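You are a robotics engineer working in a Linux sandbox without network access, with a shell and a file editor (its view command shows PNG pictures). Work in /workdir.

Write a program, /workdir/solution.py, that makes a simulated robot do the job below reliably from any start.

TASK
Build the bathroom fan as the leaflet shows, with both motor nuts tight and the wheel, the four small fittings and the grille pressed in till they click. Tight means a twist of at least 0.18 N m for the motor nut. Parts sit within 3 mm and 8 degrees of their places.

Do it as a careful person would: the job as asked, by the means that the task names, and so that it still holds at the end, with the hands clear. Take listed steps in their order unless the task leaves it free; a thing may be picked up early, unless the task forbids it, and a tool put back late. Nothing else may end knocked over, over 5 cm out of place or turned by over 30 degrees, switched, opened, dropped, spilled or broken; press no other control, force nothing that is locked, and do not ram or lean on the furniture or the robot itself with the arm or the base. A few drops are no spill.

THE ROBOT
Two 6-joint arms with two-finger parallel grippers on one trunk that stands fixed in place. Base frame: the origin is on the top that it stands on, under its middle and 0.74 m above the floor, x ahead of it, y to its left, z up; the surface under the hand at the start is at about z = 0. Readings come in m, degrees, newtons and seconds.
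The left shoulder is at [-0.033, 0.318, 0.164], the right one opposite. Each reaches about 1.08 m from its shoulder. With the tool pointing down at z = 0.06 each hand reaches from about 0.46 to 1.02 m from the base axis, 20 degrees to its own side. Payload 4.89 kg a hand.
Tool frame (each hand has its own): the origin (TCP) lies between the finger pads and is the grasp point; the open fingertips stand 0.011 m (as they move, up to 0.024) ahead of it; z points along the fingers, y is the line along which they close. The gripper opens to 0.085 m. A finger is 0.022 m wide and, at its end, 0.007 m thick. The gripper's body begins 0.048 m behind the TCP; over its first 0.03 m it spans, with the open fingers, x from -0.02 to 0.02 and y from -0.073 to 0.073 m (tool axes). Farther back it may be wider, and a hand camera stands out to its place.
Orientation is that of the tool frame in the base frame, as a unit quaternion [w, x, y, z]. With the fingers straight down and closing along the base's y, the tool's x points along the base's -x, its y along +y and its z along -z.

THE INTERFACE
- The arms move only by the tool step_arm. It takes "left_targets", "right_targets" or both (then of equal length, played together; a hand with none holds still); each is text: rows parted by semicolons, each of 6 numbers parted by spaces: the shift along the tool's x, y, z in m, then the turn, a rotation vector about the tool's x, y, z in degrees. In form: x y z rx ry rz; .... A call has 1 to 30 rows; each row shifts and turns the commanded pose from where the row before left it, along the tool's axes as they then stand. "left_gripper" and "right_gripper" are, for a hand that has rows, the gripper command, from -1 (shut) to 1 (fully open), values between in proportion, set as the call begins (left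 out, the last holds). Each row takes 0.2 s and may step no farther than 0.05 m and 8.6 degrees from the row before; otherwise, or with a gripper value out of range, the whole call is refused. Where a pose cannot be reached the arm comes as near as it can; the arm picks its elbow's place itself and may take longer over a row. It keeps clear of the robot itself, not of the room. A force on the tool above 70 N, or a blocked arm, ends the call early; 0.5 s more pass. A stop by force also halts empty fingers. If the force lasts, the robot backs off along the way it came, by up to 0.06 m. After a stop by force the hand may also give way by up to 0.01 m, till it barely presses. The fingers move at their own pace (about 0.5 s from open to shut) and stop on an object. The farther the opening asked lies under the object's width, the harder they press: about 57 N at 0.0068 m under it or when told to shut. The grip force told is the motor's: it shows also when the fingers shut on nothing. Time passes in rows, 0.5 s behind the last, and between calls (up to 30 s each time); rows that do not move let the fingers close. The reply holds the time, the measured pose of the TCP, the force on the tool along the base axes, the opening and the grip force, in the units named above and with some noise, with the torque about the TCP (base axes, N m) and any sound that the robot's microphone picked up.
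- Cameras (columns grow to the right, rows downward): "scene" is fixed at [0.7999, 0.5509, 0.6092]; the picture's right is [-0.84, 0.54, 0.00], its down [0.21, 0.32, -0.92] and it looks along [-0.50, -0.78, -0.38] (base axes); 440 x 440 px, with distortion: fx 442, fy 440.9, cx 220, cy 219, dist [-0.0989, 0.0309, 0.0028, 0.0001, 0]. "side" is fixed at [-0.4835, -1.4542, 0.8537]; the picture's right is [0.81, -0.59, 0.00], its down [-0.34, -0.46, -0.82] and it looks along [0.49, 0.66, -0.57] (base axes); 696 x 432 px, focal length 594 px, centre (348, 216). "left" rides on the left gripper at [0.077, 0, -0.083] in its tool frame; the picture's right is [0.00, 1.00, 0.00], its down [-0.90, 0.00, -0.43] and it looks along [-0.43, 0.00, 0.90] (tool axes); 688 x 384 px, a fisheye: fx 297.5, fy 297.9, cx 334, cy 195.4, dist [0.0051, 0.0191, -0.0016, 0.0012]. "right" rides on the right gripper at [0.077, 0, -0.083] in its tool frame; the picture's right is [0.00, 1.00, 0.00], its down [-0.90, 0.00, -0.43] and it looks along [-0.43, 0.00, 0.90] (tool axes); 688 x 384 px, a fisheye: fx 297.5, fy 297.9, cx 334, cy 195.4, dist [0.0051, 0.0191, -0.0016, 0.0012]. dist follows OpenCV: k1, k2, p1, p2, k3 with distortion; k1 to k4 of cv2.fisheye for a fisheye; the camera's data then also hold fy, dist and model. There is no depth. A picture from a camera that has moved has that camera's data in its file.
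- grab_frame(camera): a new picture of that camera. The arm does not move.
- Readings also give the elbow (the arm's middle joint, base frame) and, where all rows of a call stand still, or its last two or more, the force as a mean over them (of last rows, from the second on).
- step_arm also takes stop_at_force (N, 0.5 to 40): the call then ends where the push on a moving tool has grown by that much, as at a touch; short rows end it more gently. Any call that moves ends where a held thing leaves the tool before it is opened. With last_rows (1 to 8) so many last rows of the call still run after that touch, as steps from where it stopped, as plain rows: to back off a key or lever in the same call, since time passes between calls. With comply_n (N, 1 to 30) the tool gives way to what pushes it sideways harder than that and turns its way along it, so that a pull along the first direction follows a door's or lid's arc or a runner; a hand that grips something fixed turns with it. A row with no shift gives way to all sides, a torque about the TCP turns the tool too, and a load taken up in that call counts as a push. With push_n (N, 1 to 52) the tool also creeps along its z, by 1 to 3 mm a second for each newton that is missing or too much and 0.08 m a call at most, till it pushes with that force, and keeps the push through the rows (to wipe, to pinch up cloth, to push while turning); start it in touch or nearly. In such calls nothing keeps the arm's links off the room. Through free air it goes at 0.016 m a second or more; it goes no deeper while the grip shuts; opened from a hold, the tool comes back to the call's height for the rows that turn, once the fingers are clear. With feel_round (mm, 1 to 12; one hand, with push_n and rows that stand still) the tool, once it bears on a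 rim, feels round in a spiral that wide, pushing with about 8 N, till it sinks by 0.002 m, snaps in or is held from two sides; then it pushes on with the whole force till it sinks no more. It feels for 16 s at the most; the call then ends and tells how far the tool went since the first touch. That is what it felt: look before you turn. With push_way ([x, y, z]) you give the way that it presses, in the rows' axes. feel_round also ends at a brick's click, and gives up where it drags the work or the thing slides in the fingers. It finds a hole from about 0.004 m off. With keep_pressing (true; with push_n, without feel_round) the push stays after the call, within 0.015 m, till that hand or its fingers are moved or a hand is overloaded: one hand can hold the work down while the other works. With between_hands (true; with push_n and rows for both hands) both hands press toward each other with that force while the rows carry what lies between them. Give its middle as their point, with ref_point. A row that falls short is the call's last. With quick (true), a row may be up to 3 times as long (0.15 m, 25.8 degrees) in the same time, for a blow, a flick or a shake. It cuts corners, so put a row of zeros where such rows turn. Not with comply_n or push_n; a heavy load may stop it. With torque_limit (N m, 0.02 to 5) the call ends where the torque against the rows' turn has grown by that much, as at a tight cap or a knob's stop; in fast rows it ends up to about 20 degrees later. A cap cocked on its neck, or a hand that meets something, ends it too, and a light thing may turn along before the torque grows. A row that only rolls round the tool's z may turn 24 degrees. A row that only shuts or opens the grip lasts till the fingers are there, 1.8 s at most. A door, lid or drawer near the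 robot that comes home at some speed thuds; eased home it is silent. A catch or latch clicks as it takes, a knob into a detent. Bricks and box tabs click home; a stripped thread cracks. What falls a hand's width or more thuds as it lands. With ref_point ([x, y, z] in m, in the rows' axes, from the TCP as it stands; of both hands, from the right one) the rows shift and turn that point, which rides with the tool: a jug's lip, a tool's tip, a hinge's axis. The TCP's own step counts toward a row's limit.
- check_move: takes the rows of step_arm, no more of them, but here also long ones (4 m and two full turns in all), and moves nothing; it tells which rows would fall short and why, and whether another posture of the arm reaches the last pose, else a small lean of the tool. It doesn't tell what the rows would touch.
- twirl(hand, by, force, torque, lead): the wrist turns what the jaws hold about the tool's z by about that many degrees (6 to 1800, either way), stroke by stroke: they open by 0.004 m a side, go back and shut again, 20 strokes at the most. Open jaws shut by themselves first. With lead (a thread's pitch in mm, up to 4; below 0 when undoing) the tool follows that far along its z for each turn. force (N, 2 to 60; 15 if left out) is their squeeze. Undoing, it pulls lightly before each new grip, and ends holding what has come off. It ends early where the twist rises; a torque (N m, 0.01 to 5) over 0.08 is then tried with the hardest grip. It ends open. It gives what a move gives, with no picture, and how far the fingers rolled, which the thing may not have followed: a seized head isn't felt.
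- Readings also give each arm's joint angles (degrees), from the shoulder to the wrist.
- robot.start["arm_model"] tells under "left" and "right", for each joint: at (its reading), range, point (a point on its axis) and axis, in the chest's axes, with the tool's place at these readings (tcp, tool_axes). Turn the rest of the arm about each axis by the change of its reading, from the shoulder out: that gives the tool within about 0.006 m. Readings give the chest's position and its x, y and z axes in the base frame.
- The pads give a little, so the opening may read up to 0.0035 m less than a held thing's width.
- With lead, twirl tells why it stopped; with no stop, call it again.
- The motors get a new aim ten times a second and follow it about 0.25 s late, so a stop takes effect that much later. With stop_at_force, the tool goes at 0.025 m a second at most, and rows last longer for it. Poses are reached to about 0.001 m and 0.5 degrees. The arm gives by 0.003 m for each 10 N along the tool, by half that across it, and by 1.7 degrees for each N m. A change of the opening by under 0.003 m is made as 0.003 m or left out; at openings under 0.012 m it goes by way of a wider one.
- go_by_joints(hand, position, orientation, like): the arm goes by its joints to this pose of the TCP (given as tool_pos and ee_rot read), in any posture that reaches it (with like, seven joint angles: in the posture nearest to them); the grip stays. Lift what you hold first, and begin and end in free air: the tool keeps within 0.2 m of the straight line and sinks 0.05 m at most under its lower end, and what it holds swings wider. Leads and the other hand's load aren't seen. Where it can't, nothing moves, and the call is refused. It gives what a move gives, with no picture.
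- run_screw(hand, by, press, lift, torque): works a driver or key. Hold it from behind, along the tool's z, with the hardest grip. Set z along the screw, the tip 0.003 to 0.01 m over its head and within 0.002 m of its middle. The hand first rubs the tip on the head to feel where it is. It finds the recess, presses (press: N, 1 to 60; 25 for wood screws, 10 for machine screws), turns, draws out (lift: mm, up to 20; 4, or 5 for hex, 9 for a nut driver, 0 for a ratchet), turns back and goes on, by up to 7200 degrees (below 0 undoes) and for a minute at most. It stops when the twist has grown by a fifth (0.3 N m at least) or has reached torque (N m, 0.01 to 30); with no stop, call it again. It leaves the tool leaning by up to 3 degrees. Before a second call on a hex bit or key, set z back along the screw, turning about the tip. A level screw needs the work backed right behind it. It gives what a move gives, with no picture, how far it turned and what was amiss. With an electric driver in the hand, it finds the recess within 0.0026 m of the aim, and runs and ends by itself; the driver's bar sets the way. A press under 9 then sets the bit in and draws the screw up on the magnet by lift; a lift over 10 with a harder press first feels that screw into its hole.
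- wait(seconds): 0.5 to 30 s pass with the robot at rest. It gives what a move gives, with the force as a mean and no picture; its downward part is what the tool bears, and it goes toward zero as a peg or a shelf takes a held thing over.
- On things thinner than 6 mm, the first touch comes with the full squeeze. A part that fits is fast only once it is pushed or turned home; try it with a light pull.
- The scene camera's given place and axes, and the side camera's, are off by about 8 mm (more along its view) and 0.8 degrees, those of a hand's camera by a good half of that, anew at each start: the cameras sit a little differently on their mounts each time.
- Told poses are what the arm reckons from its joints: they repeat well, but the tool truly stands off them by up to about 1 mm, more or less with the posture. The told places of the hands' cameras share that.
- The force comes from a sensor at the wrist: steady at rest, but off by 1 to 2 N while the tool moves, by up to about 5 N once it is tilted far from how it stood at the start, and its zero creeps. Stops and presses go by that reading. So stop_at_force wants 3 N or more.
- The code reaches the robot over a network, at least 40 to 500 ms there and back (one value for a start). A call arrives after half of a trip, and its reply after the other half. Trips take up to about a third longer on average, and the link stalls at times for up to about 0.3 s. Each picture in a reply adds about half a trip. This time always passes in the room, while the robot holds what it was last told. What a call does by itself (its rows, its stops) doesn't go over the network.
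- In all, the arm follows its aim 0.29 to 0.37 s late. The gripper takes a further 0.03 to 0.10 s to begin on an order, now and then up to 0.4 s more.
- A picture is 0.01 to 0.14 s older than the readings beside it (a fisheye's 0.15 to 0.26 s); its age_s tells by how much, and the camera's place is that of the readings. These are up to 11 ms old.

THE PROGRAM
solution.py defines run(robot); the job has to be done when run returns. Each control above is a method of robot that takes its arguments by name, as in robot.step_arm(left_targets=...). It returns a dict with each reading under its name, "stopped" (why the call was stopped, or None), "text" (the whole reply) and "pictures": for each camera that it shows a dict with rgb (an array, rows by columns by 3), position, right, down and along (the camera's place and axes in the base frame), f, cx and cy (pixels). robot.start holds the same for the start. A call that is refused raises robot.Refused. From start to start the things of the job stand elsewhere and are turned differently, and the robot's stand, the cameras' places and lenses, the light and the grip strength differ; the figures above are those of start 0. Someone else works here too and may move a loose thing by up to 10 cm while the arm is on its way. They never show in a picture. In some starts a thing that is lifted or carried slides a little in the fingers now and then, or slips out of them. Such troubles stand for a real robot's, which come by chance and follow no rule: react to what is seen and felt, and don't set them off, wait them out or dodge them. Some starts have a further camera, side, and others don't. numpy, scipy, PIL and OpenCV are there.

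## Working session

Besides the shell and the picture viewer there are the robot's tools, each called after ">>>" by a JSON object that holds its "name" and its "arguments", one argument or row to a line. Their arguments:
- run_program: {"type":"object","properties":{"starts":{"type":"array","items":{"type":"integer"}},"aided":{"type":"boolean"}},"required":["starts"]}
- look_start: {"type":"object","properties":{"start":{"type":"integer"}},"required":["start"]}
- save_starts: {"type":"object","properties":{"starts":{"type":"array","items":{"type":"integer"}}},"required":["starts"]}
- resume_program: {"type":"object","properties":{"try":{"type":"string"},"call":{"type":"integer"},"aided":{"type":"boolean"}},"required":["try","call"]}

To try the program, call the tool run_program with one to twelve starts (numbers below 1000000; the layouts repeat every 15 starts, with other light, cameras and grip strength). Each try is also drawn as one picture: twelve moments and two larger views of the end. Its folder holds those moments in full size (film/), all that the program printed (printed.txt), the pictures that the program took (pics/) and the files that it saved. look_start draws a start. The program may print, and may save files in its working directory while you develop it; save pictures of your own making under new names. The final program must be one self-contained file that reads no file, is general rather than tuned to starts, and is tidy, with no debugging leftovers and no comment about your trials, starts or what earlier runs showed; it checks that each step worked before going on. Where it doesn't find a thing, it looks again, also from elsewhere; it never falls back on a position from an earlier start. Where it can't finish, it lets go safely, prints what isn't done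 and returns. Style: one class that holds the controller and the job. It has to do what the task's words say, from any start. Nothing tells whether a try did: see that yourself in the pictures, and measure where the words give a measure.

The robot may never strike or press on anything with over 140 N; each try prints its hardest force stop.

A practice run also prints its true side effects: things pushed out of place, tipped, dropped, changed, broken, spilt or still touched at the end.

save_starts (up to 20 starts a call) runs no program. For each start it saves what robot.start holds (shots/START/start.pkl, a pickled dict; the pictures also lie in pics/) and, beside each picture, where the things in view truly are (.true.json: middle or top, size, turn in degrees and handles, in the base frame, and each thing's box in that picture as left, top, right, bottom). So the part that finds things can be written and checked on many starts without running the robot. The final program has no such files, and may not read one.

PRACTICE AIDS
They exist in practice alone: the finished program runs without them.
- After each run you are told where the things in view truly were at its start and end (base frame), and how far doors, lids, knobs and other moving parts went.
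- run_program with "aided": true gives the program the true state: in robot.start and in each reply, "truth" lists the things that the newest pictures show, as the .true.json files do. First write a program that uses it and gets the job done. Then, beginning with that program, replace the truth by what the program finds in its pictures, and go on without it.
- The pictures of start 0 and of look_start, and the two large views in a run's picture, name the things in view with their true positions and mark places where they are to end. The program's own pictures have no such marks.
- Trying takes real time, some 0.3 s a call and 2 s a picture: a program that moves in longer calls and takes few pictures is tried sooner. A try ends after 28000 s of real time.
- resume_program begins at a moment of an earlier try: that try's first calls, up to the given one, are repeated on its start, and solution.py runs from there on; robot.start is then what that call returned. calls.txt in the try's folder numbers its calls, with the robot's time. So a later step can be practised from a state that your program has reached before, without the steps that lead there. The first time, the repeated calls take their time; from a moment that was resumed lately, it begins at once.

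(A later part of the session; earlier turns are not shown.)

```bash
cd /workdir && cat src/c_motion.py src/d_vision.py
```

```text
class FanBuilder:
    """The controller of the arm, the vision and the job."""

    def __init__(self, robot):
        self.robot = robot
        self.reading = dict(robot.start)
        self.arm = self.read_arm()
        self.aim = self.tool()
        self.way = UP
        self.eye = inv(self.aim) @ camera_pose(robot.start['pictures']['right'])
        self.mounting = np.eye(4)
        self.tint = None
        self.models = {name: MODELS[kind_of(name)] for name in ('foot', 'housing', *BOARDS, *STEPS)}
        self.where = {'foot': shift(*self.arm.foot)}
        self.homes = {}
        self.fitted = []
        self.held = None
        self.shunned = []
        self.heard = ''

    # ---- the arm

    def tool(self, hand='right'):
        w, x, y, z = self.reading[hand + '_ee_rot']
        pose = shift(*self.reading[hand + '_tool_pos'])
        pose[:3, :3] = Rotation.from_quat([x, y, z, w]).as_matrix()
        return pose

    def gap(self):
        return self.reading['right_finger_gap']

    def wrist(self):
        return self.reading['right_joint angles'][-1]

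    def read_arm(self):
        model = self.reading['arm_model']['right']
        joints = [i for i, axis in enumerate(model['axis']) if norm(axis) > 0.5]
        chest = np.array(self.reading['chest position'])
        home = shift(*(chest + model['tcp']))
        home[:3, :3] = np.transpose(model['tool_axes'])
        arm = Record(joints=joints, home=home, **{key: np.array(model[key], float)[joints]
                                                  for key in ('at', 'range', 'point', 'axis')})
        arm.point += chest
        arm.foot = arm.point[0, :2]
        return arm

    def polar(self, point):
        """Bearing and distance of a point from the arm's foot."""
        offset = np.asarray(point)[:2] - self.arm.foot
        return bearing(offset), norm(offset)

    def forward(self, angles):
        """The tool's pose, and each joint's point and axis, at these joint angles."""
        pose, points, axes = np.eye(4), [], []
        for point, axis, change in zip(self.arm.point, self.arm.axis, angles - self.arm.at):
            points.append(carry(pose, point))
            axes.append(pose[:3, :3] @ axis)
            link = turn(*(axis * change))
            link[:3, 3] = point - link[:3, :3] @ point
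            pose = pose @ link
        return pose @ self.arm.home, np.array(points), np.array(axes)

    def posture(self, goal):
        """Joint angles for a tool pose with the elbow up, or None where it is out of the joints' reach."""
        heading, distance = self.polar(carry(goal, [0, 0, -WRIST_LENGTH]))
        heading -= np.degrees(np.arcsin(min(1, WRIST_OFFSET / distance)))
        angles = np.array([heading, 0, 110, 110, 90, wrap(heading - yaw_of(goal))])
        for _ in range(25):
            pose, points, axes = self.forward(angles)
            miss = np.r_[goal[:3, 3] - pose[:3, 3], np.radians(turn_of(goal @ inv(pose)))]
            if norm(miss) < 1e-3:
                angles[5] = wrap(angles[5])
                inside = (angles > self.arm.range[:, 0] + 2) & (angles < self.arm.range[:, 1] - 2)
                return angles if inside.all() and 12 < angles[4] < 168 else None
            rates = np.vstack([np.cross(axes, pose[:3, 3] - points).T, axes.T])
            step = np.degrees(np.linalg.solve(rates.T @ rates + 1e-5 * np.eye(6), rates.T @ miss))
            angles = angles + step * min(1, 25 / np.abs(step).max())
        return None

    def path(self, start, goals, stride=1):
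        """Poses through the goals, a row apart. Long legs bend round the arm's foot, and the wrist
        turns the way that its range allows."""
        angles, poses = np.array(self.reading['right_joint angles'])[self.arm.joints], []
        for goal in goals:
            yaw, swing = yaw_of(start), wrap(yaw_of(goal) - yaw_of(start))
            ahead = self.posture(goal)
            if ahead is not None:
                rough = ahead[0] - angles[0] - ahead[5] + angles[5]
                swing, angles = rough + wrap(swing - rough), ahead
            lean = turn(z=-yaw) @ shift(*-start[:3, 3]) @ start
            bend = turn_of(inv(lean) @ turn(z=-yaw_of(goal)) @ goal)
            (first, near), (last, far) = self.polar(start[:3, 3]), self.polar(goal[:3, 3])
            arc = np.radians(abs(last - first)) * max(near, far)
            length = norm([arc, far - near, goal[2, 3] - start[2, 3]])
            count = int(max(length / 0.048, norm([swing, norm(bend)]) / 8.2) / stride) + 1
            for s in np.arange(1, count + 1) / count:
                point = (1 - s) * start[:3, 3] + s * goal[:3, 3]
                if arc > 0.1:
                    point[:2] = self.arm.foot + (near + s * (far - near)) * heading_to(first + s * (last - first))[:2]
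                poses.append(shift(*point) @ turn(z=yaw + s * swing) @ lean @ turn(*(s * bend)))
            start = goal
        return poses

    def call(self, control, **arguments):
        reply = getattr(self.robot, control)(**arguments)
        self.reading.update(reply)
        self.heard += reply.get('heard') or ''
        return reply

    def go(self, *goals, opening=None, **options):
        """Moves the right hand through the goals and returns why it stopped early, or None."""
        if opening is not None:
            options['right_gripper'] = float(np.clip(2 * opening / WIDEST - 1, -1, 1))
        poses = self.path(self.aim, goals or [self.aim])
        for first in range(0, len(poses), 30):
            batch = poses[first:first + 30]
            reply = self.call('step_arm', right_targets=rows(self.aim, batch), **options)
            self.aim, reached = batch[-1].copy(), self.tool()
            miss = inv(self.aim) @ reached
            if 'now the measured one' in reply['text'] or norm(turn_of(miss)) > 1.5:
                self.aim = reached
            elif reply['stopped'] or norm(miss[:3, 3]) > 0.002:
                self.aim[:3, 3] = reached[:3, 3]
            if self.held and (self.reading['right_grasp_force'] < 2 or 'left the tool' in (reply['stopped'] or '')):
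                self.held = None
                raise RuntimeError('it has left the fingers')
            if reply['stopped']:
                return reply['stopped']
        return None

    def move(self, *goals, **options):
        """A move through free air."""
        if self.go(*goals, **options) or apart(self.tool(), goals[-1])[0] > 0.008:
            self.shunned.append(goals[-1])
            raise RuntimeError('the hand did not get through')

    def push(self, force, rows_long=4, **options):
        """Presses straight down from where the hand is and returns what that tells."""
        told = self.go(*[self.aim] * rows_long, push_n=force, push_way=(-self.aim[2, :3]).round(4).tolist(), **options)
        self.aim[:3, 3] = self.tool()[:3, 3] - (0, 0, GIVE * self.reading['right_ft_force'][2])
        return told or ''

    def roll(self, angle, **options):
        """Rolls the hand about its own axis and returns why it stopped early, or None."""
        count = int(abs(angle) / 23.5) + 1
        reply = self.call('step_arm', right_targets='; '.join([f'0 0 0 0 0 {angle / count:.3f}'] * count), **options)
        self.aim = self.tool() if reply['stopped'] else self.aim @ turn(z=angle)
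        return reply['stopped']

    def settle(self, goal, within=0.0007):
        """Goes to a goal close by and takes out what is left between it and the measured pose."""
        for _ in range(3):
            miss, lag = inv(goal) @ self.tool(), inv(self.aim) @ self.tool()
            if norm(miss[:2, 3]) < within and abs(miss[2, 3]) < within + 0.0005 and norm(turn_of(miss)) < 0.6:
                return
            gain = 0.5 if norm(lag[:3, 3]) < 0.0015 else 0.8
            self.aim = self.aim @ shift(*(gain * lag[:3, 3])) @ turn(*(0.6 * turn_of(lag)))
            self.go(goal)

    def way_up(self, tool, way=UP, load=None):
        """The pose, along this way from the tool's, from which the hand passes over everything on the bench."""
        points, load = hand_points(0.03)[::5], load or self.held
        if load:
            points = np.vstack([points, carry(inv(load.grip), self.models[load.name].corners)])
        lack = SAFE_HEIGHT - carry(tool, points)[:, 2].min()
        return shift(*way * max(0, lack) / way[2]) @ tool

    def swung_out(self, tool):
        """The pose moved away from the arm's foot till the hand can turn freely."""
        heading, distance = self.polar(tool[:3, 3])
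        wrist = distance - WRIST_LENGTH * tool[:3, 2] @ heading_to(heading)
        return shift(*heading_to(heading) * max(0, 0.22 - distance, 0.28 - wrist)) @ tool

    def route(self, goal, way=UP, load=None):
        """Poses that lead up, across the bench and down along the way to the goal."""
        first, last, poses = self.way_up(self.aim, self.way), self.way_up(goal, way, load), [self.aim]
        across = [self.way_up(self.swung_out(pose), load=load) for pose in [first, *self.path(first, [last], 2.9)]]
        for pose in [first, *across, last]:
            if not np.allclose(pose, poses[-1], atol=0.002) and not np.allclose(pose, goal, atol=0.002):
                poses.append(pose)
        return poses[1:] + [goal]

    def in_reach(self, goal, way=UP, load=None):
        """Whether the arm can travel to the goal without meeting the robot itself."""
        goals = self.route(goal, way, load)[:29] + [shift(*way * 0.015) @ self.way_up(goal, way, load)]
        return 'fall short' not in self.robot.check_move(right_targets=rows(self.aim, goals))['text']

    def rise(self):
        """Lifts the hand to the travelling height, the way it came down or else straight up."""
        for way in (self.way, UP):
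            above = self.way_up(self.aim, way)
            if apart(self.aim, above)[0] > 0.003:
                self.go(above)
        self.way = UP
        if apart(self.aim, self.way_up(self.aim))[0] > 0.015:
            raise RuntimeError('the hand does not come up')

    def travel(self, goal, way=UP, **options):
        """Goes straight to a goal right above or below, and to any other by way of the travelling height."""
        distance, angle = apart(shift(z=goal[2, 3] - self.aim[2, 3]) @ self.aim, goal)
        if distance < 0.008 and angle < 12:
            self.move(goal, **options)
        else:
            self.rise()
            self.move(*self.route(goal, way), **options)
        self.way = way

    def park_left_hand(self):
        start = self.tool('left')
        corners = [start[:3, 3], [PARKING[0], start[1, 3], PARKING[2]], PARKING]
        poses = [shift(*(point - start[:3, 3])) @ start for a, b in zip(corners, corners[1:])
                 for point in np.linspace(a, b, int(norm(np.subtract(a, b)) / 0.045) + 2)[1:]]
        self.call('step_arm', left_targets=rows(start, poses))

    # ---- seeing

    def snapshot(self):
        """A picture from the right hand, with the colour cast taken out and the fingers and their load marked."""
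        time.sleep(0.3)
        picture = self.call('grab_frame', camera='right')['pictures']['right']
        told = camera_pose(picture)
        view = Record(image=picture['rgb'].astype(np.float32), told=told, tool=told @ inv(self.eye), gap=self.gap(),
                      centre=np.array([picture['cx'], picture['cy']]), focal=np.array([picture['f'], picture['fy']]),
                      lens=np.r_[picture['dist'][::-1], 1], load=None)
        if self.held:
            model = self.models[self.held.name]
            view.load = carry(inv(self.held.grip), model.corners + 0.003 * np.sign(model.corners - model.centre))
        self.mount_camera(view)
        if self.tint is None:
            pixels = project(view, bench_grid(0.004, 0))
            table = sample(view.image, pixels)[sample(view.clear, pixels) > 0.99]
            table = table[table[:, 0] > 1.3 * table[:, 2]]
            self.tint = np.float32(WOOD / np.median(table / table[:, 1:2], axis=0) / np.median(table[:, 1]))
        view.image *= self.tint
        view.shades = shade(cv2.GaussianBlur(view.image, (0, 0), 0.7))
        return view

    def mount_camera(self, view):
        view.pose = view.told @ self.mounting
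        height, width = view.image.shape[:2]
        lit = cv2.blur(view.image.max(axis=2), (5, 5)) > 6
        count, labels = cv2.connectedComponents(1 - lit.astype(np.uint8))
        corners = labels[[0, 0, -1, -1], [0, -1, 0, -1]]
        clear = np.uint8(~np.isin(labels, corners[corners > 0]))
        clear = cv2.erode(clear, np.ones((13, 13)), borderValue=0)
        for piece in hand_pieces(round(view.gap, 3))[:11] + [view.load] * (view.load is not None):
            hull = cv2.convexHull(project(view, carry(view.tool, piece)).round().astype(np.int32))
            cv2.fillConvexPoly(clear, hull, 0)
            cv2.polylines(clear, [hull], True, 0, 7)
        view.clear = clear.astype(np.float32)

    def remount(self, mounting, views):
        self.mounting = mounting
        for view in views:
            self.mount_camera(view)

    def scene(self, *without):
        return [(self.models[name], pose) for name, pose in self.where.items() if name not in without]

    def fit(self, name, pose, views, slack, spans=(6, 4, 2.5, 2), axes=np.eye(3), calibrate=False):
        """Moves a model onto the edges in the views. Slack holds how far it is likely to be off: shifts
        along the axes in mm and turns about them in degrees. Returns the pose, the count of the model's
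        edge points in view and the share of them that the pictures bear out."""
        model, others = self.models[name], self.scene(name)
        scale = np.r_[slack, CAMERA_SLACK if calibrate else np.zeros(6)] * np.tile(np.repeat([0.001, np.pi / 180], 3), 2)
        total = np.zeros(12)
        for span in spans:
            middle, terms = carry(pose, model.centre), []
            for view in views:
                edges = expected_edges(view, model, pose, others)
                if len(edges.points) < 8:
                    continue
                pull = np.stack([((project(view, edges.points + 1e-5 * axis) - edges.pixels) * edges.normals).sum(axis=1)
                                 for axis in np.eye(3)], axis=1) / 1e-5
                camera = view.pose[:3, :3]
                rates = np.hstack([pull @ axes, np.cross(edges.points - middle, pull) @ axes, -pull @ camera,
                                   -np.cross(edges.points - view.pose[:3, 3], pull) @ camera]) * scale
                terms.append((rates, *match_edges(view, edges, span), edges.leeway))
            if not terms:
                return Record(pose=pose, count=0, share=0.0)
            (rates, offsets, weights, leeway), step = map(np.concatenate, zip(*terms)), np.zeros(12)
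            for _ in range(8):
                trust = rates.T * weights / (1 + ((offsets - rates @ step) / (0.25 * span)) ** 2)
                step = np.linalg.solve(trust @ rates + 4 * np.eye(12), trust @ offsets - 4 * total)
< truncated lines 285-336 >
...03 else 0
            points.append(origin + ray * (floor + model.centre[2] - origin[2]) / ray[2])
        return points

    def sweep(self, name, point, views):
        """Tries the model at rest round a point, every way up and every way round. Returns the poses
        whose edges suit the views best, with at least one for each way up."""
        model, tried = self.models[name], []
        step, floor = 0.001 + model.radius / 28, self.floor_under(name, point)
        moves = np.array(list(itertools.product(np.arange(-8, 9) * step, np.arange(-8, 9) * step, [0])))
        flows = [grain(view.image, max(1, 0.5 * step * view.focal[0] / norm(point - view.pose[:3, 3]))) for view in views]
        for number, rest in enumerate(model.rests):
            period = max(model.period, 1) if abs(rest[2, 2]) > 0.9 else 360
            for yaw in range(0, period, 15 if model.radius < 0.07 else 6):
                pose = at_rest(model, shift(*point) @ turn(z=yaw) @ rest @ shift(*-model.centre), floor)
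                merit, count = np.zeros(len(moves)), 20
                for view, flow in zip(views, flows):
                    edges = expected_edges(view, model, pose, [])
                    if len(edges.points):
                        every = len(edges.points) // 150 + 1
                        across, down = edges.normals[::every].T
                        seen = sample(flow, project(view, edges.points[::every] + moves[:, None]))
                        merit += every * (seen[..., 0] @ (across ** 2 - down ** 2) + seen[..., 1] @ (2 * across * down))
                        count += len(edges.points)
                tried.append((merit.max() / count, number, shift(*moves[merit.argmax()]) @ pose))
        chosen, rests = [], set()
        for _, number, pose in sorted(tried, key=lambda item: -item[0]):
            if number not in rests or len(chosen) < 5 and all(apart(pose, other)[1] > 35 for other in chosen):
                chosen.append(pose)
                rests.add(number)
        return chosen

    def colour_match(self, name, pose, views):
        """How well the views have the model's colours, in the light or in shadow, where it would show."""
        model, marks = self.models[name], [[0]]
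        for view in views:
            outline = project(view, carry(pose, model.corners))
            pixels = np.dstack(np.meshgrid(*np.linspace(outline.min(axis=0), outline.max(axis=0), 36).T))
            seen = render([(model, pose)] + self.scene(name), view.pose[:3, 3], sight(view, pixels).reshape(-1, 3))
            shown = (seen.owner == 0) & (sample(view.clear, pixels).ravel() > 0.99)
            shades, lit = sample(view.shades, pixels).reshape(-1, 3), seen.colour * seen.light[:, None]
            marks.append(np.maximum(likeness(shades, shade(lit)), likeness(shades, shade(lit * SHADOW)))[shown])
        return np.hstack(marks).mean()

    def rate(self, name, found, views):
        """Adds to a fit its merit, for its edges and colours, and the weight of the evidence behind that."""
        colours = 0.65 if name in BOARDS else self.colour_match(name, found.pose, views)
        found.merit = found.share * min(1, colours / 0.45) + 0.2 * (colours - 0.65) - max(0, 70 - found.count) / 300
        found.weight = found.count * (found.merit - 0.5) - 12 * (tilt_of(found.pose) > 135)
        return found

    def fit_leaning(self, name, pose, views):
        """Fits a thing at any tilt, and tells by how many surfaces it would then be borne."""
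        model = self.models[name]
        outline = wireframe(model, model.centre, 0.003)[0]
        pose = self.fit(name, pose, views, (5, 5, 5, 25, 25, 25), (6, 5, 4, 3, 2.5)).pose
        pose = raised(pose, -self.gaps(carry(pose, outline), 0.02, name).min())
        found = self.fit(name, pose, views, (3, 3, 0.5, 8, 8, 8), (4, 3, 2.5, 2))
        found.pose, found.share = respun(model, found.pose), found.share - 0.08
        return found, (self.gaps(carry(found.pose, outline), 0.02, name) < 0.004).sum()

    def appraise(self, name, pose, views):
        """Fits a thing that lies loose: flat if that suits the views, and else leaning on something."""
        model = self.models[name]
        spans = (8, 6, 4, 2.5, 2) if model.radius > 0.05 else (5, 3.5, 2.5, 2)
        flat = at_rest(model, pose, self.floor_under(name, carry(pose, model.centre)))
        found = self.fit(name, flat, views, (5, 5, 0, 0, 0, 8), spans)
        if 0.3 < found.share < 0.8 and len(views) > 1 and name in STEPS:
            leaning, supports = self.fit_leaning(name, pose, views)
            distance, angle = apart(at_rest(model, leaning.pose, bottom(model, flat)), leaning.pose)
            if leaning.share > found.share and supports > 1 and (angle > 7 or distance > 0.004):
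                found = leaning
        middle = carry(found.pose, model.centre)
        for other, place in self.where.items():
            rival = other != name and (name in BOARDS) == (other in BOARDS)
            if rival and distances(self.models[other], carry(inv(place), [middle])).min() < 0.3 * min(model.size):
                found.share = 0.0
        if any(self.models[twin] is model and norm(self.seat(twin)[:2, 3] - middle[:2]) < 0.012 for twin in self.fitted):
            found.share = 0.0
        return self.rate(name, found, views)

    def best_fit(self, name, point, views, hint=None):
        """The best fit of a loose thing round a point. A hint is a rough pose, which is also tried at a tilt."""
        model, near = self.models[name], self.views_of(name, point, views)
        guesses = self.sweep(name, point, near[:2])
        if hint is not None and len(near) > 1 and name in STEPS:
            guesses += [shift(*point) @ turn(*28 * heading_to(way)) @ shift(*-point) @ hint for way in range(0, 360, 60)]
        fits = [self.appraise(name, guess, near) for guess in guesses]
        if len(model.rests) > 2:
            fits.append(self.appraise(name, turned_over(model, weightiest(fits).pose), near))
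        return weightiest(fits)

    def find(self, name, views, points=None, least=0.6):
        """Looks for a thing in the views, at the given points or wherever its colour shows. Returns the merit
        of the best fit, and notes its place if that is above the least."""
        self.where.pop(name, None)
        best, merit = Record(merit=0.0), attrgetter('merit')
        for point in (self.seeds(name, views) if points is None else points)[:6]:
            if best.merit < 0.75:
                best = max(best, self.best_fit(name, point, views), key=merit)
        if 0.35 < best.merit < 0.75:
            best = max(best, self.best_fit(name, carry(best.pose, self.models[name].centre), views, best.pose), key=merit)
        if best.merit > least:
            self.where[name] = best.pose
        return best.merit

    def viewpoint(self, point, yaw, lean, distance):
        """A tool pose, high enough to travel, from which the camera looks at a point."""
        tool = hanging(point, yaw, lean) @ shift(0.34 * distance - 0.077, 0, 0.083 - 0.94 * distance)
        return self.way_up(tool)

    def look_at(self, point, yaw, distance, leans=SLANTING):
        """Takes a picture of a point, as nearly toward yaw and at the first of the leans as the arm allows."""
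        choices = itertools.product(range(-180, 180, 30), leans)
        for aside, lean in sorted(choices, key=lambda choice: abs(choice[0]) + 40 * leans.index(choice[1])):
            tool = self.viewpoint(point, yaw + aside, lean, distance)
            if self.strain(tool) < np.inf and self.in_reach(tool):
                self.travel(tool, opening=None if self.held else WIDEST)
                return self.snapshot()
        raise RuntimeError('no view of that place is within reach')

    def look_round(self, aside=0):
        return [self.look_at((x, y, 0), yaw + aside, 0.31, (15, 35, 50)) for x, y, yaw in SURVEY]

    def look_into_housing(self):
        middle = self.centre('housing')
        return [self.look_at(middle, self.polar(middle)[0] + aside, distance, (lean, 35, 50))
                for aside, distance, lean in ((70, 0.21, 15), (-20, 0.25, 0), (-100, 0.2, 20), (-170, 0.22, 5))]

    def calibrate(self, views):
        """Finds the housing and, with it, how the camera truly sits on the hand. Returns the close views taken."""
        for point in self.seeds('housing', views)[:3]:
            near, options = self.views_of('housing', point, views), []
            for guess in self.sweep('housing', point, near[:2]):
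                self.remount(np.eye(4), near)
                options.append((self.fit('housing', guess, near[:1], (10, 10, 0, 0, 0, 5), (10, 7, 4, 3, 2), calibrate=True),
                                self.mounting))
            found, mounting = max(options, key=lambda option: option[0].share)
            if found.share > 0.6:
                self.where['housing'] = found.pose
                self.remount(mounting, views)
                close = self.look_into_housing()
                found = self.fit('housing', found.pose, close, (10, 10, 0, 0, 0, 5), (14, 10, 7, 4, 3, 2, 2), calibrate=True)
                if found.share > 0.6:
                    self.where['housing'] = found.pose
                    self.remount(self.mounting, views)
                    return close
                del self.where['housing']
        self.remount(np.eye(4), views)
        return []

    def take_stock(self, views):
        """Finds the boards, by what lies on them, and then the parts that are still loose, the larger first."""
        loose = {*BOARDS, *STEPS} - set(self.fitted)
        for name in sorted(loose, key=lambda name: (-self.models[name].radius, name)):
            known = self.where.get(name)
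            points = [] if known is None else [self.centre(name)]
            points += self.seeds('grille', views)[:3] + self.seeds('motor', views) if name in BOARDS else self.seeds(name, views)
            if self.find(name, views, points) <= 0.6 and known is not None:
                self.where[name] = known

    def survey(self):
        """Finds all things, looking again from other sides while any is missing."""
        for aside in (0, 50, -50):
            views = self.look_round(aside)
            views += self.find_housing() if 'housing' in self.where else self.calibrate(views)
            if 'housing' in self.where:
                self.take_stock(views)
            if all(name in self.where or name in self.fitted for name in self.models):
                return
        if 'housing' not in self.where:
            raise RuntimeError('the housing is not to be seen')

    def follow_housing(self, views):
        """Fits the housing where it was, and tells whether it still is there or close by."""
        for slack, spans in ((3, (6, 4, 2.5, 2)), (10, (24, 16, 10, 6, 4, 2.5, 2))):
            found = self.fit('housing', self.where['housing'], views, (slack, slack, 0, 0, 0, slack), spans)
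            self.trace('housing', found.share, found.pose)
            if found.share > 0.5:
                self.where['housing'] = found.pose
                return True
        return False

    def find_housing(self):
        """Looks for the housing afresh, and returns the views taken of it."""
        views, old = self.look_into_housing(), self.where['housing']
        if self.follow_housing(views) or 'grille' in self.where and self.centre('grille')[2] > 0.07:
            return views
        if self.find('housing', views + self.look_round()) < 0.6:
            self.where['housing'] = old
        views = self.look_into_housing()
        self.follow_housing(views)
        return views

    def check_load(self, view, slack):
        """Measures how the held thing sits in the fingers. Slack is how far it may have slid along the pads,
        level and downward, in mm."""
        name, view = self.held.name, Record(**{**vars(view), 'load': None})
        self.mount_camera(view)
        pose, axes = view.tool @ inv(self.held.grip), turn(z=yaw_of(view.tool))[:3, :3]
        found = self.fit(name, pose, [view], (slack[0], 0.6, slack[1], 0.5, 0.5, 0.5), (12, 8, 5, 3, 2), axes)
        self.trace('load', found.share, found.pose)
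        if found.share < 0.7:
            turned = self.fit(name, pose, [view], (4, 0.7, 4, 0.5, 15, 0.5), (16, 12, 8, 5, 3, 2), axes)
            self.trace('load', turned.share, turned.pose)
            if turned.share > found.share + 0.15:
                found = turned
        if found.share < 0.35:
            self.held.direct = False
        else:
            self.held.grip = inv(found.pose) @ view.tool

    def other_way_up(self, view, hold):
        """Whether a thing that stands between the fingers shows more as it would if it were turned over."""
        model, pose, axes = self.models[hold.name], view.tool @ inv(hold.grip), turn(z=yaw_of(view.tool))[:3, :3]
        if len(model.rests) < 3 or abs(pose[2, 2]) < 0.9:
            return False
        fits = (self.fit(hold.name, guess, [view], (3, 0.6, 0.5, 0.5, 0.5, 0.5), (12, 8, 5, 3, 2), axes)
                for guess in (pose, turned_over(model, pose)))
        kept, flipped = (self.rate(hold.name, found, [view]) for found in fits)
        return flipped.share > 0.6 and flipped.weight > kept.weight + 5

    def seat(self, name):
        return self.where['housing'] @ STEPS[name].seat

    def entered(self, name):
        """Whether a part, where it was last seen, has gone in at its seat."""
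        offset = inv(self.seat(name)) @ self.where[name]
        return norm(offset[:2, 3]) < 0.004 and offset[2, 3] < STEPS[name].lodged and tilt_of(offset) < 20

    def look_for(self, name, last):
        """Searches for a part that is not where it was: round its last place, in the housing, then everywhere."""
        def closer_looks(points):
            for point in points:
                yaw = self.polar(point)[0]
                yield [self.look_at(point * (1, 1, 0), yaw + aside, 0.24) for aside in (30, -50)]

        views = []
        self.where.pop(name, None)
        for fresh in itertools.chain(closer_looks([last]), (look() for look in (self.find_housing, self.look_round))):
            views += fresh
            merit = self.find(name, views)
            seat = raised(self.seat(name), STEPS[name].lodged / 3)
            near = self.views_of(name, carry(seat, self.models[name].centre), views)
            seated = self.rate(name, self.fit(name, seat, near, (1.5, 1.5, 4, 0, 0, 2), (8, 6, 4, 3, 2)), near)
            self.trace(name + ' sought', merit, self.where.get(name))
            self.trace(name + ' seated', seated.merit, seated.pose)
            if seated.merit > max(merit, 0.65):
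                self.where[name] = seated.pose
            if name in self.where:
                return
        for fresh in closer_looks(self.seeds(name, views)[:4]):
            if self.find(name, fresh) > 0.6:
                return
        raise RuntimeError('it is not to be seen')
```

```bash
cd /workdir && sed -n 68,126p src/d_vision.py; cat src/e_plan.py
```

```text
            (rates, offsets, weights, leeway), step = map(np.concatenate, zip(*terms)), np.zeros(12)
            for _ in range(8):
                trust = rates.T * weights / (1 + ((offsets - rates @ step) / (0.25 * span)) ** 2)
                step = np.linalg.solve(trust @ rates + 4 * np.eye(12), trust @ offsets - 4 * total)
            total += step
            share = np.mean((abs(offsets - rates @ step) < leeway) * np.minimum(3 * weights, 1))
            step *= scale
            pose = shift(*(middle + axes @ step[:3])) @ turn(*np.degrees(axes @ step[3:6])) @ shift(*-middle) @ pose
            if calibrate:
                self.remount(self.mounting @ shift(*step[6:9]) @ turn(*np.degrees(step[9:])), views)
        return Record(pose=pose, count=len(offsets), share=share)

    def centre(self, name):
        return carry(self.where[name], self.models[name].centre)

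    def floor_under(self, name, point):
        """The height of what a thing at this point rests on."""
        if kind_of(name) in ('housing', 'board'):
            return 0.0
        below = render(self.scene(name), np.add(point, (0, 0, 0.004)), np.array([[0, 0, -1.0]]))
        return max(0.0, point[2] + 0.004 - below.depth[0])

    def views_of(self, name, point, views):
        """The few views that show most of a thing at this point, the best first."""
        model = self.models[name]
        points = point + np.vstack([model.corners - model.centre, (model.corners - model.centre) / 2])

        def worth(view):
            shown = sample(view.clear, project(view, points)[None]).mean()
            return shown ** 2 / norm(points.mean(axis=0) - view.pose[:3, 3]) ** 2
        ranked = sorted(views, key=worth, reverse=True)
        return [view for view in ranked[:3] if worth(view) >= 0.25 * worth(ranked[0])]

    def seeds(self, name, views):
        """Places where the views show the thing's colour and nothing known accounts for it, best first."""
        model, scene = self.models[name], self.scene(name)
        grid = bench_grid(np.sqrt(model.size[0] * model.size[1]) / 9, model.centre[2])
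        origins = np.array([view.pose[:3, 3] for view in views])
        rays = unit(grid - origins[:, None, None])
        pixels = [project(view, grid) for view in views]
        worth = np.array([sample(view.clear, seen) > 0.99 for view, seen in zip(views, pixels)]) * (-rays[..., 2] - 0.5)
        steep, gains = (worth > 0) & (worth >= np.sort(worth, axis=0)[-2:].min(axis=0)), np.zeros(worth.shape)
        for number, view in enumerate(views):
            shades = sample(view.shades, pixels[number])
            like = likeness(shades, shade(np.multiply(model.colour, 0.85)))
            some = steep[number] & (like > 0.15)
            known = render(scene, origins[number], rays[number][some])
            explained = likeness(shades[some], shade(known.colour * known.light[:, None])) * (known.owner >= 0)
            gains[number][some] = like[some] * (1 - explained)
        best, gain = (worth + gains).argmax(axis=0), gains.sum(axis=0) / np.maximum(steep.sum(axis=0), 1)
        strength = cv2.GaussianBlur(gain, (0, 0), 2.8) - 0.8 * cv2.GaussianBlur(gain, (0, 0), 7)
        peaks = np.argwhere(((strength == cv2.dilate(strength, np.ones((7, 7)))) & (strength > 0.04))[1:-1, 1:-1]) + 1
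        points = []
        for peak in sorted(map(tuple, peaks), key=lambda peak: -strength[peak]):
            origin, ray = origins[best[peak]], rays[best[peak]][peak]
            floor = max(0, origin[2] + ray[2] * render(scene, origin, ray[None]).depth[0]) if model.radius < 0.03 else 0
            points.append(origin + ray * (floor + model.centre[2] - origin[2]) / ray[2])
        return points


    # ---- planning

    def gaps(self, points, within, *without):
        """The least distances from the points to the table, to the bench's surroundings and to each near part."""
        x, y, z = points.T
        gaps = [z.min(), np.minimum(0.9 * (0.52 + 0.5 * z - x), np.maximum(0.03 - y, z - 0.16)).min()]
        for model, pose in self.scene(*without):
            local = carry(inv(pose), points[z < carry(pose, model.corners)[:, 2].max() + within])
            local = local[(abs(local - model.centre) < model.size / 2 + within).all(axis=1)]
            if len(local):
                gaps += list(distances(model, local).min(axis=1))
        return np.array(gaps)

    def crowding(self, tool, opening, *without, way=UP):
        """What it costs that the hand comes near things on its way down to this pose."""
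        cost, points = 0.0, carry(tool, hand_points(opening))
        for back in (0, 0.012, 0.03, 0.06):
            gaps = 1000 * self.gaps(points + way * back, 0.005, *without)
            if gaps.min() < 0.7:
                return np.inf
            cost = max(cost, (np.maximum(5 - gaps, 0) ** 2).sum() / 4 + 12 * max(0, 2.2 - gaps[1:].min()))
        return cost

    def strain(self, tool):
        """What the arm's posture costs at this pose. Forearm and hand must keep off the shoulder and the trunk."""
        angles = self.posture(tool)
        if angles is None or self.posture(self.swung_out(tool)) is None:
            return np.inf
        joints = self.forward(angles)[1]
        shoulder, hand = joints[1] - joints[0], carry(tool, hand_points(0.03)[::20]) - joints[0]
        hand -= np.outer(np.clip(hand @ shoulder / (shoulder @ shoulder), 0, 1), shoulder)
        room = min(norm(np.maximum(joints[3] - joints[0], (-1, -1, 0))) - 0.153, norm(hand, axis=1).min() - 0.08)
        if room < 0 or self.gaps(joints[3:], 0.07).min() < 0.062:
            return np.inf
        return (angles[5] / 70) ** 2 + 300 * max(0, 0.02 - room, 0.13 - norm(joints[3:, :2], axis=1).min())

    def effort(self, tool):
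        """What it costs to lean the hand like this, to turn it there and to repeat what has gone wrong."""
        repeats = sum(distance < 0.06 and angle < 25 for distance, angle in (apart(tool, other) for other in self.shunned))
        return (180 - tilt_of(tool)) ** 2 / 300 + 30 * abs(tool[2, 1]) + apart(self.aim, tool)[1] / 60 + 8 * repeats

    def grips(self, name, purpose):
        """Yields the ways to hold a thing as it lies: the tool's pose on it, its width there and how it is to stand
        next. The purpose is to carry it to its 'seat', to 'stand' it nearer to upright, or to lay it 'aside' as it is."""
        model, job, pose = self.models[name], STEPS[name], self.where[name]
        sides = [(shift(*job.handle) @ turn(z=yaw), job.bite, width)
                 for yaw, width in zip(range(0, 360, 90 if model.period else 15), itertools.cycle(job.widths)) if width]
        if purpose != 'seat':
            sides += [(shift(*np.divide(handle, 1000)) @ turn(z=yaw + spin), bite / 1000, width / 1000)
                      for handle, yaw, bite, width in SPARE_GRIPS.get(name, ()) for spin in (0, 180)]
        if purpose == 'aside' and name not in BIG_PARTS:
            sides += [(shift(*model.centre) @ turn(x=angle), job.bite, model.size[2]) for angle in (-90, 90)]
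        leans = range(-180, 180, 5) if purpose != 'seat' else [0] if kind_of(name) == 'nut' else range(-20, 25, 5)
        flat = turn(*turn_of(at_rest(model, pose, 0)))
        for (side, bite, width), lean in itertools.product(sides, leans):
            grip = side @ turn(y=180 + lean) @ shift(z=bite - fingertip(width))
            halfway = turn(y=-90 * np.sign(lean)) @ turn(z=-bearing(side[:3, 0]))
            stand = flat if purpose == 'aside' else halfway if tilt_of(pose) > 112 else turn()
            if workable(pose @ grip) and workable(stand @ grip):
                for rest in (stand, pose):
                    lack = bottom(model, rest) + 0.002 - pad_corners(rest @ grip, width)[0, 2]
                    grip = shift(*(max(lack, 0) * rest[2, :3])) @ grip
                yield grip, width, stand

    def holds(self, name, purpose):
        """The grips with their costs, each also taken a little higher up and with the fingers less widely open."""
        model, pose, direct, holds = self.models[name], self.where[name], purpose == 'seat', []
        body = model if name in BIG_PARTS else solid(model.parts[:1], model.colour)
        widest = body.corners if model.period else body.corners * UP
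        highest = carry(pose, widest)[:, 2].max() - 0.004
        for grip, width, stand in self.grips(name, purpose):
            cost = self.effort(pose @ grip) + (180 - tilt_of(stand @ grip)) ** 2 / (10 if direct else 300)
            for lift, room in itertools.product(np.arange(0, 0.01 if direct or name in BIG_PARTS else 0.02, 0.003), (0.012, 0.006)):
                tool = raised(pose @ grip, lift)
                spare = highest - pad_corners(tool, width)[0, 2]
                if spare > 0:
                    holds.append((cost + 1500 * lift + 300 * (0.012 - room), Record(
                        name=name, tool=tool, grip=inv(pose) @ tool, width=width, opening=width + room, spare=spare,
                        way=-tool[:3, 2] if self.polar(tool[:3, 3])[1] < 0.2 else UP,
                        origin=pose, stand=stand, direct=direct, tried=False, firm=kind_of(name) != 'mount')))
        return holds

    def seat_poses(self, name):
        return [(0, self.seat(name) @ turn(z=spin)) for spin in range(0, 360, self.models[name].period or 15)]

    def spare_spots(self, name, near):
        """Bare, level places with their costs, where a thing could be set down and taken up again."""
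        grid, sky, need = bench_grid(0.004, 0), np.array([0.3, -0.6, 100]), self.models[name].radius + 0.008
        rays = unit(grid - sky).reshape(-1, 3)
        grid[..., 2] = np.maximum(sky[2] + rays[:, 2] * render(self.scene(name), sky, rays).depth, 0).reshape(grid.shape[:2])
        level = (grid[..., 2] < 0.007) & (cv2.morphologyEx(grid[..., 2], cv2.MORPH_GRADIENT, np.ones((3, 3))) < 0.002)
        room = 0.004 * cv2.distanceTransform(np.pad(level, 1).astype(np.uint8), cv2.DIST_L2, 5)[1:-1, 1:-1]
        past_housing = norm((grid + near)[..., :2] / 2 - self.where['housing'][:2, 3], axis=2) < 0.17
        distance = norm(grid - near, axis=2)
        handy = (abs(norm(grid[..., :2] - self.arm.foot, axis=2) - 0.45) < 0.17) & (abs(grid[..., 0] - 0.275) < 0.195)
        cost = 12 * distance + 100 * np.maximum(need + 0.04 - room, 0) + 5 * past_housing
        cost[(room < need) | (distance < 0.04) | (norm(grid, axis=2) < 0.22) | ~handy] = np.inf
        spots = []
        while len(spots) < 7 and cost.min() < np.inf:
            best = np.unravel_index(cost.argmin(), cost.shape)
            spots.append((cost[best], grid[best]))
            cost[norm(grid - grid[best], axis=2) < 0.06] = np.inf
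        return spots

    def retaking(self, name, pose):
        """What it costs to take a thing from this pose: at a slant unless it is upright, and from its top end
        if it lies on its side."""
        job, tilt = STEPS[name], tilt_of(pose)
        tool = hanging(carry(pose, job.handle), bearing(pose[:3, 2 * (45 < tilt < 135)]), 48 * (tilt > 45))
        tool = tool @ shift(z=job.bite - fingertip(job.widths[0]))
        lack = bottom(self.models[name], pose) + 0.004 - pad_corners(tool, job.widths[0])[0, 2]
        return min(self.hardship(raised(tool, max(lack, 0)), job.widths[0] + 0.012, name), 60)

    def spare_poses(self, hold, spots):
        """Poses on the spots, with their costs. At the worst, a thing in the hand goes back to where it first stood."""
        model, options = self.models[hold.name], []
        if self.held is hold and hold.name in self.homes and tilt_of(hold.stand) < 3:
            options.append((200, self.homes[hold.name]))
        for cost, point in spots:
            poses = [shift(*point) @ turn(z=yaw) @ hold.stand @ shift(*-model.centre) for yaw in range(0, 360, 30)]
            poses = [raised(pose, point[2] - bottom(model, pose)) for pose in poses]
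            costs = [cost + self.retaking(hold.name, pose) for pose in poses]
            options += zip(costs if 45 < tilt_of(hold.stand) < 135 else itertools.repeat(min(costs)), poses)
        return options

    def hardship(self, tool, opening, *without, way=UP):
        cost = self.crowding(tool, opening, *without, way=way)
        return cost + (cost < np.inf and self.strain(tool))

    def best_reach(self, options, opening, name, load=None):
        """The best of some (cost, tool pose) options at a part that the hand can come down to, or None."""
        options = [(cost + self.effort(tool) / 2, tool) for cost, tool in options]
        tools = itertools.islice(cheapest_first(options, lambda tool: self.hardship(tool, opening, name)), 12)
        return next((tool for tool in tools if self.in_reach(tool, load=load)), None)

    def placing(self, hold, poses):
        """The best of some (cost, pose) options to which a held part can be brought, or None."""
        tool = self.best_reach([(cost, pose @ hold.grip) for cost, pose in poses], hold.width + 0.008, hold.name, hold)
        return None if tool is None else tool @ inv(hold.grip)

    def pressing(self, name):
        """A tool pose with both fingertips on top of a part that is fully home."""
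        job, seat, options = STEPS[name], self.seat(name), []
        top = carry(seat, (*job.handle[:2], job.top))
        for yaw, lean in itertools.product(yaw_of(self.aim) + np.arange(0, 360, 15), range(0, 25, 5)):
            corners = pad_corners(hanging((0, 0, 0), yaw, lean), job.spread)
            tool = hanging(top - (corners[0] if lean else corners.mean(axis=0)), yaw, lean)
            breadth = 1 / (abs(tool[:3, 1] @ seat[:3, :3]) / self.models[name].size).max()
            options.append((lean + 3000 * max(0, job.spread + 0.012 - breadth), tool))
        tool = self.best_reach(options, job.spread, name)
        if tool is None:
            raise RuntimeError('there is no room to press it')
        return tool

    def plan(self, name):
        """A hold on a thing from which it can go to its seat, or failing that to a better place to take it from.
        Either end of a mount may be its top."""
        if kind_of(name) == 'mount' and tilt_of(self.where[name]) > 45:
            ends = self.where[name], turned_over(self.models[name], self.where[name])
            self.where[name] = min(ends, key=lambda pose: self.retaking(name, pose) + tilt_of(pose) / 3 + pose[0, 2])
        upright = bool(tilt_of(self.where[name]) < 3)
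        if upright:
            self.homes.setdefault(name, self.where[name])
        for purpose in ['seat'] * (upright or name in BIG_PARTS) + ['stand'] + ['aside'] * (not upright):
            spots, refused = purpose == 'seat' or self.spare_spots(name, self.centre(name)), []
            for hold in cheapest_first(self.holds(name, purpose), lambda one: self.hardship(one.tool, one.opening, way=one.way)):
                if len(refused) > 30:
                    break
                if all(apart(hold.tool, other)[1] > 3 for other in refused):
                    poses = self.seat_poses(name) if hold.direct else self.spare_poses(hold, spots)
                    if self.in_reach(hold.tool, hold.way, hold) and self.placing(hold, poses) is not None:
                        hold.hover = shift(*(HOVER * hold.way)) @ hold.tool
                        return hold
                    refused.append(hold.tool)
        raise RuntimeError('there is no room to take it')
```

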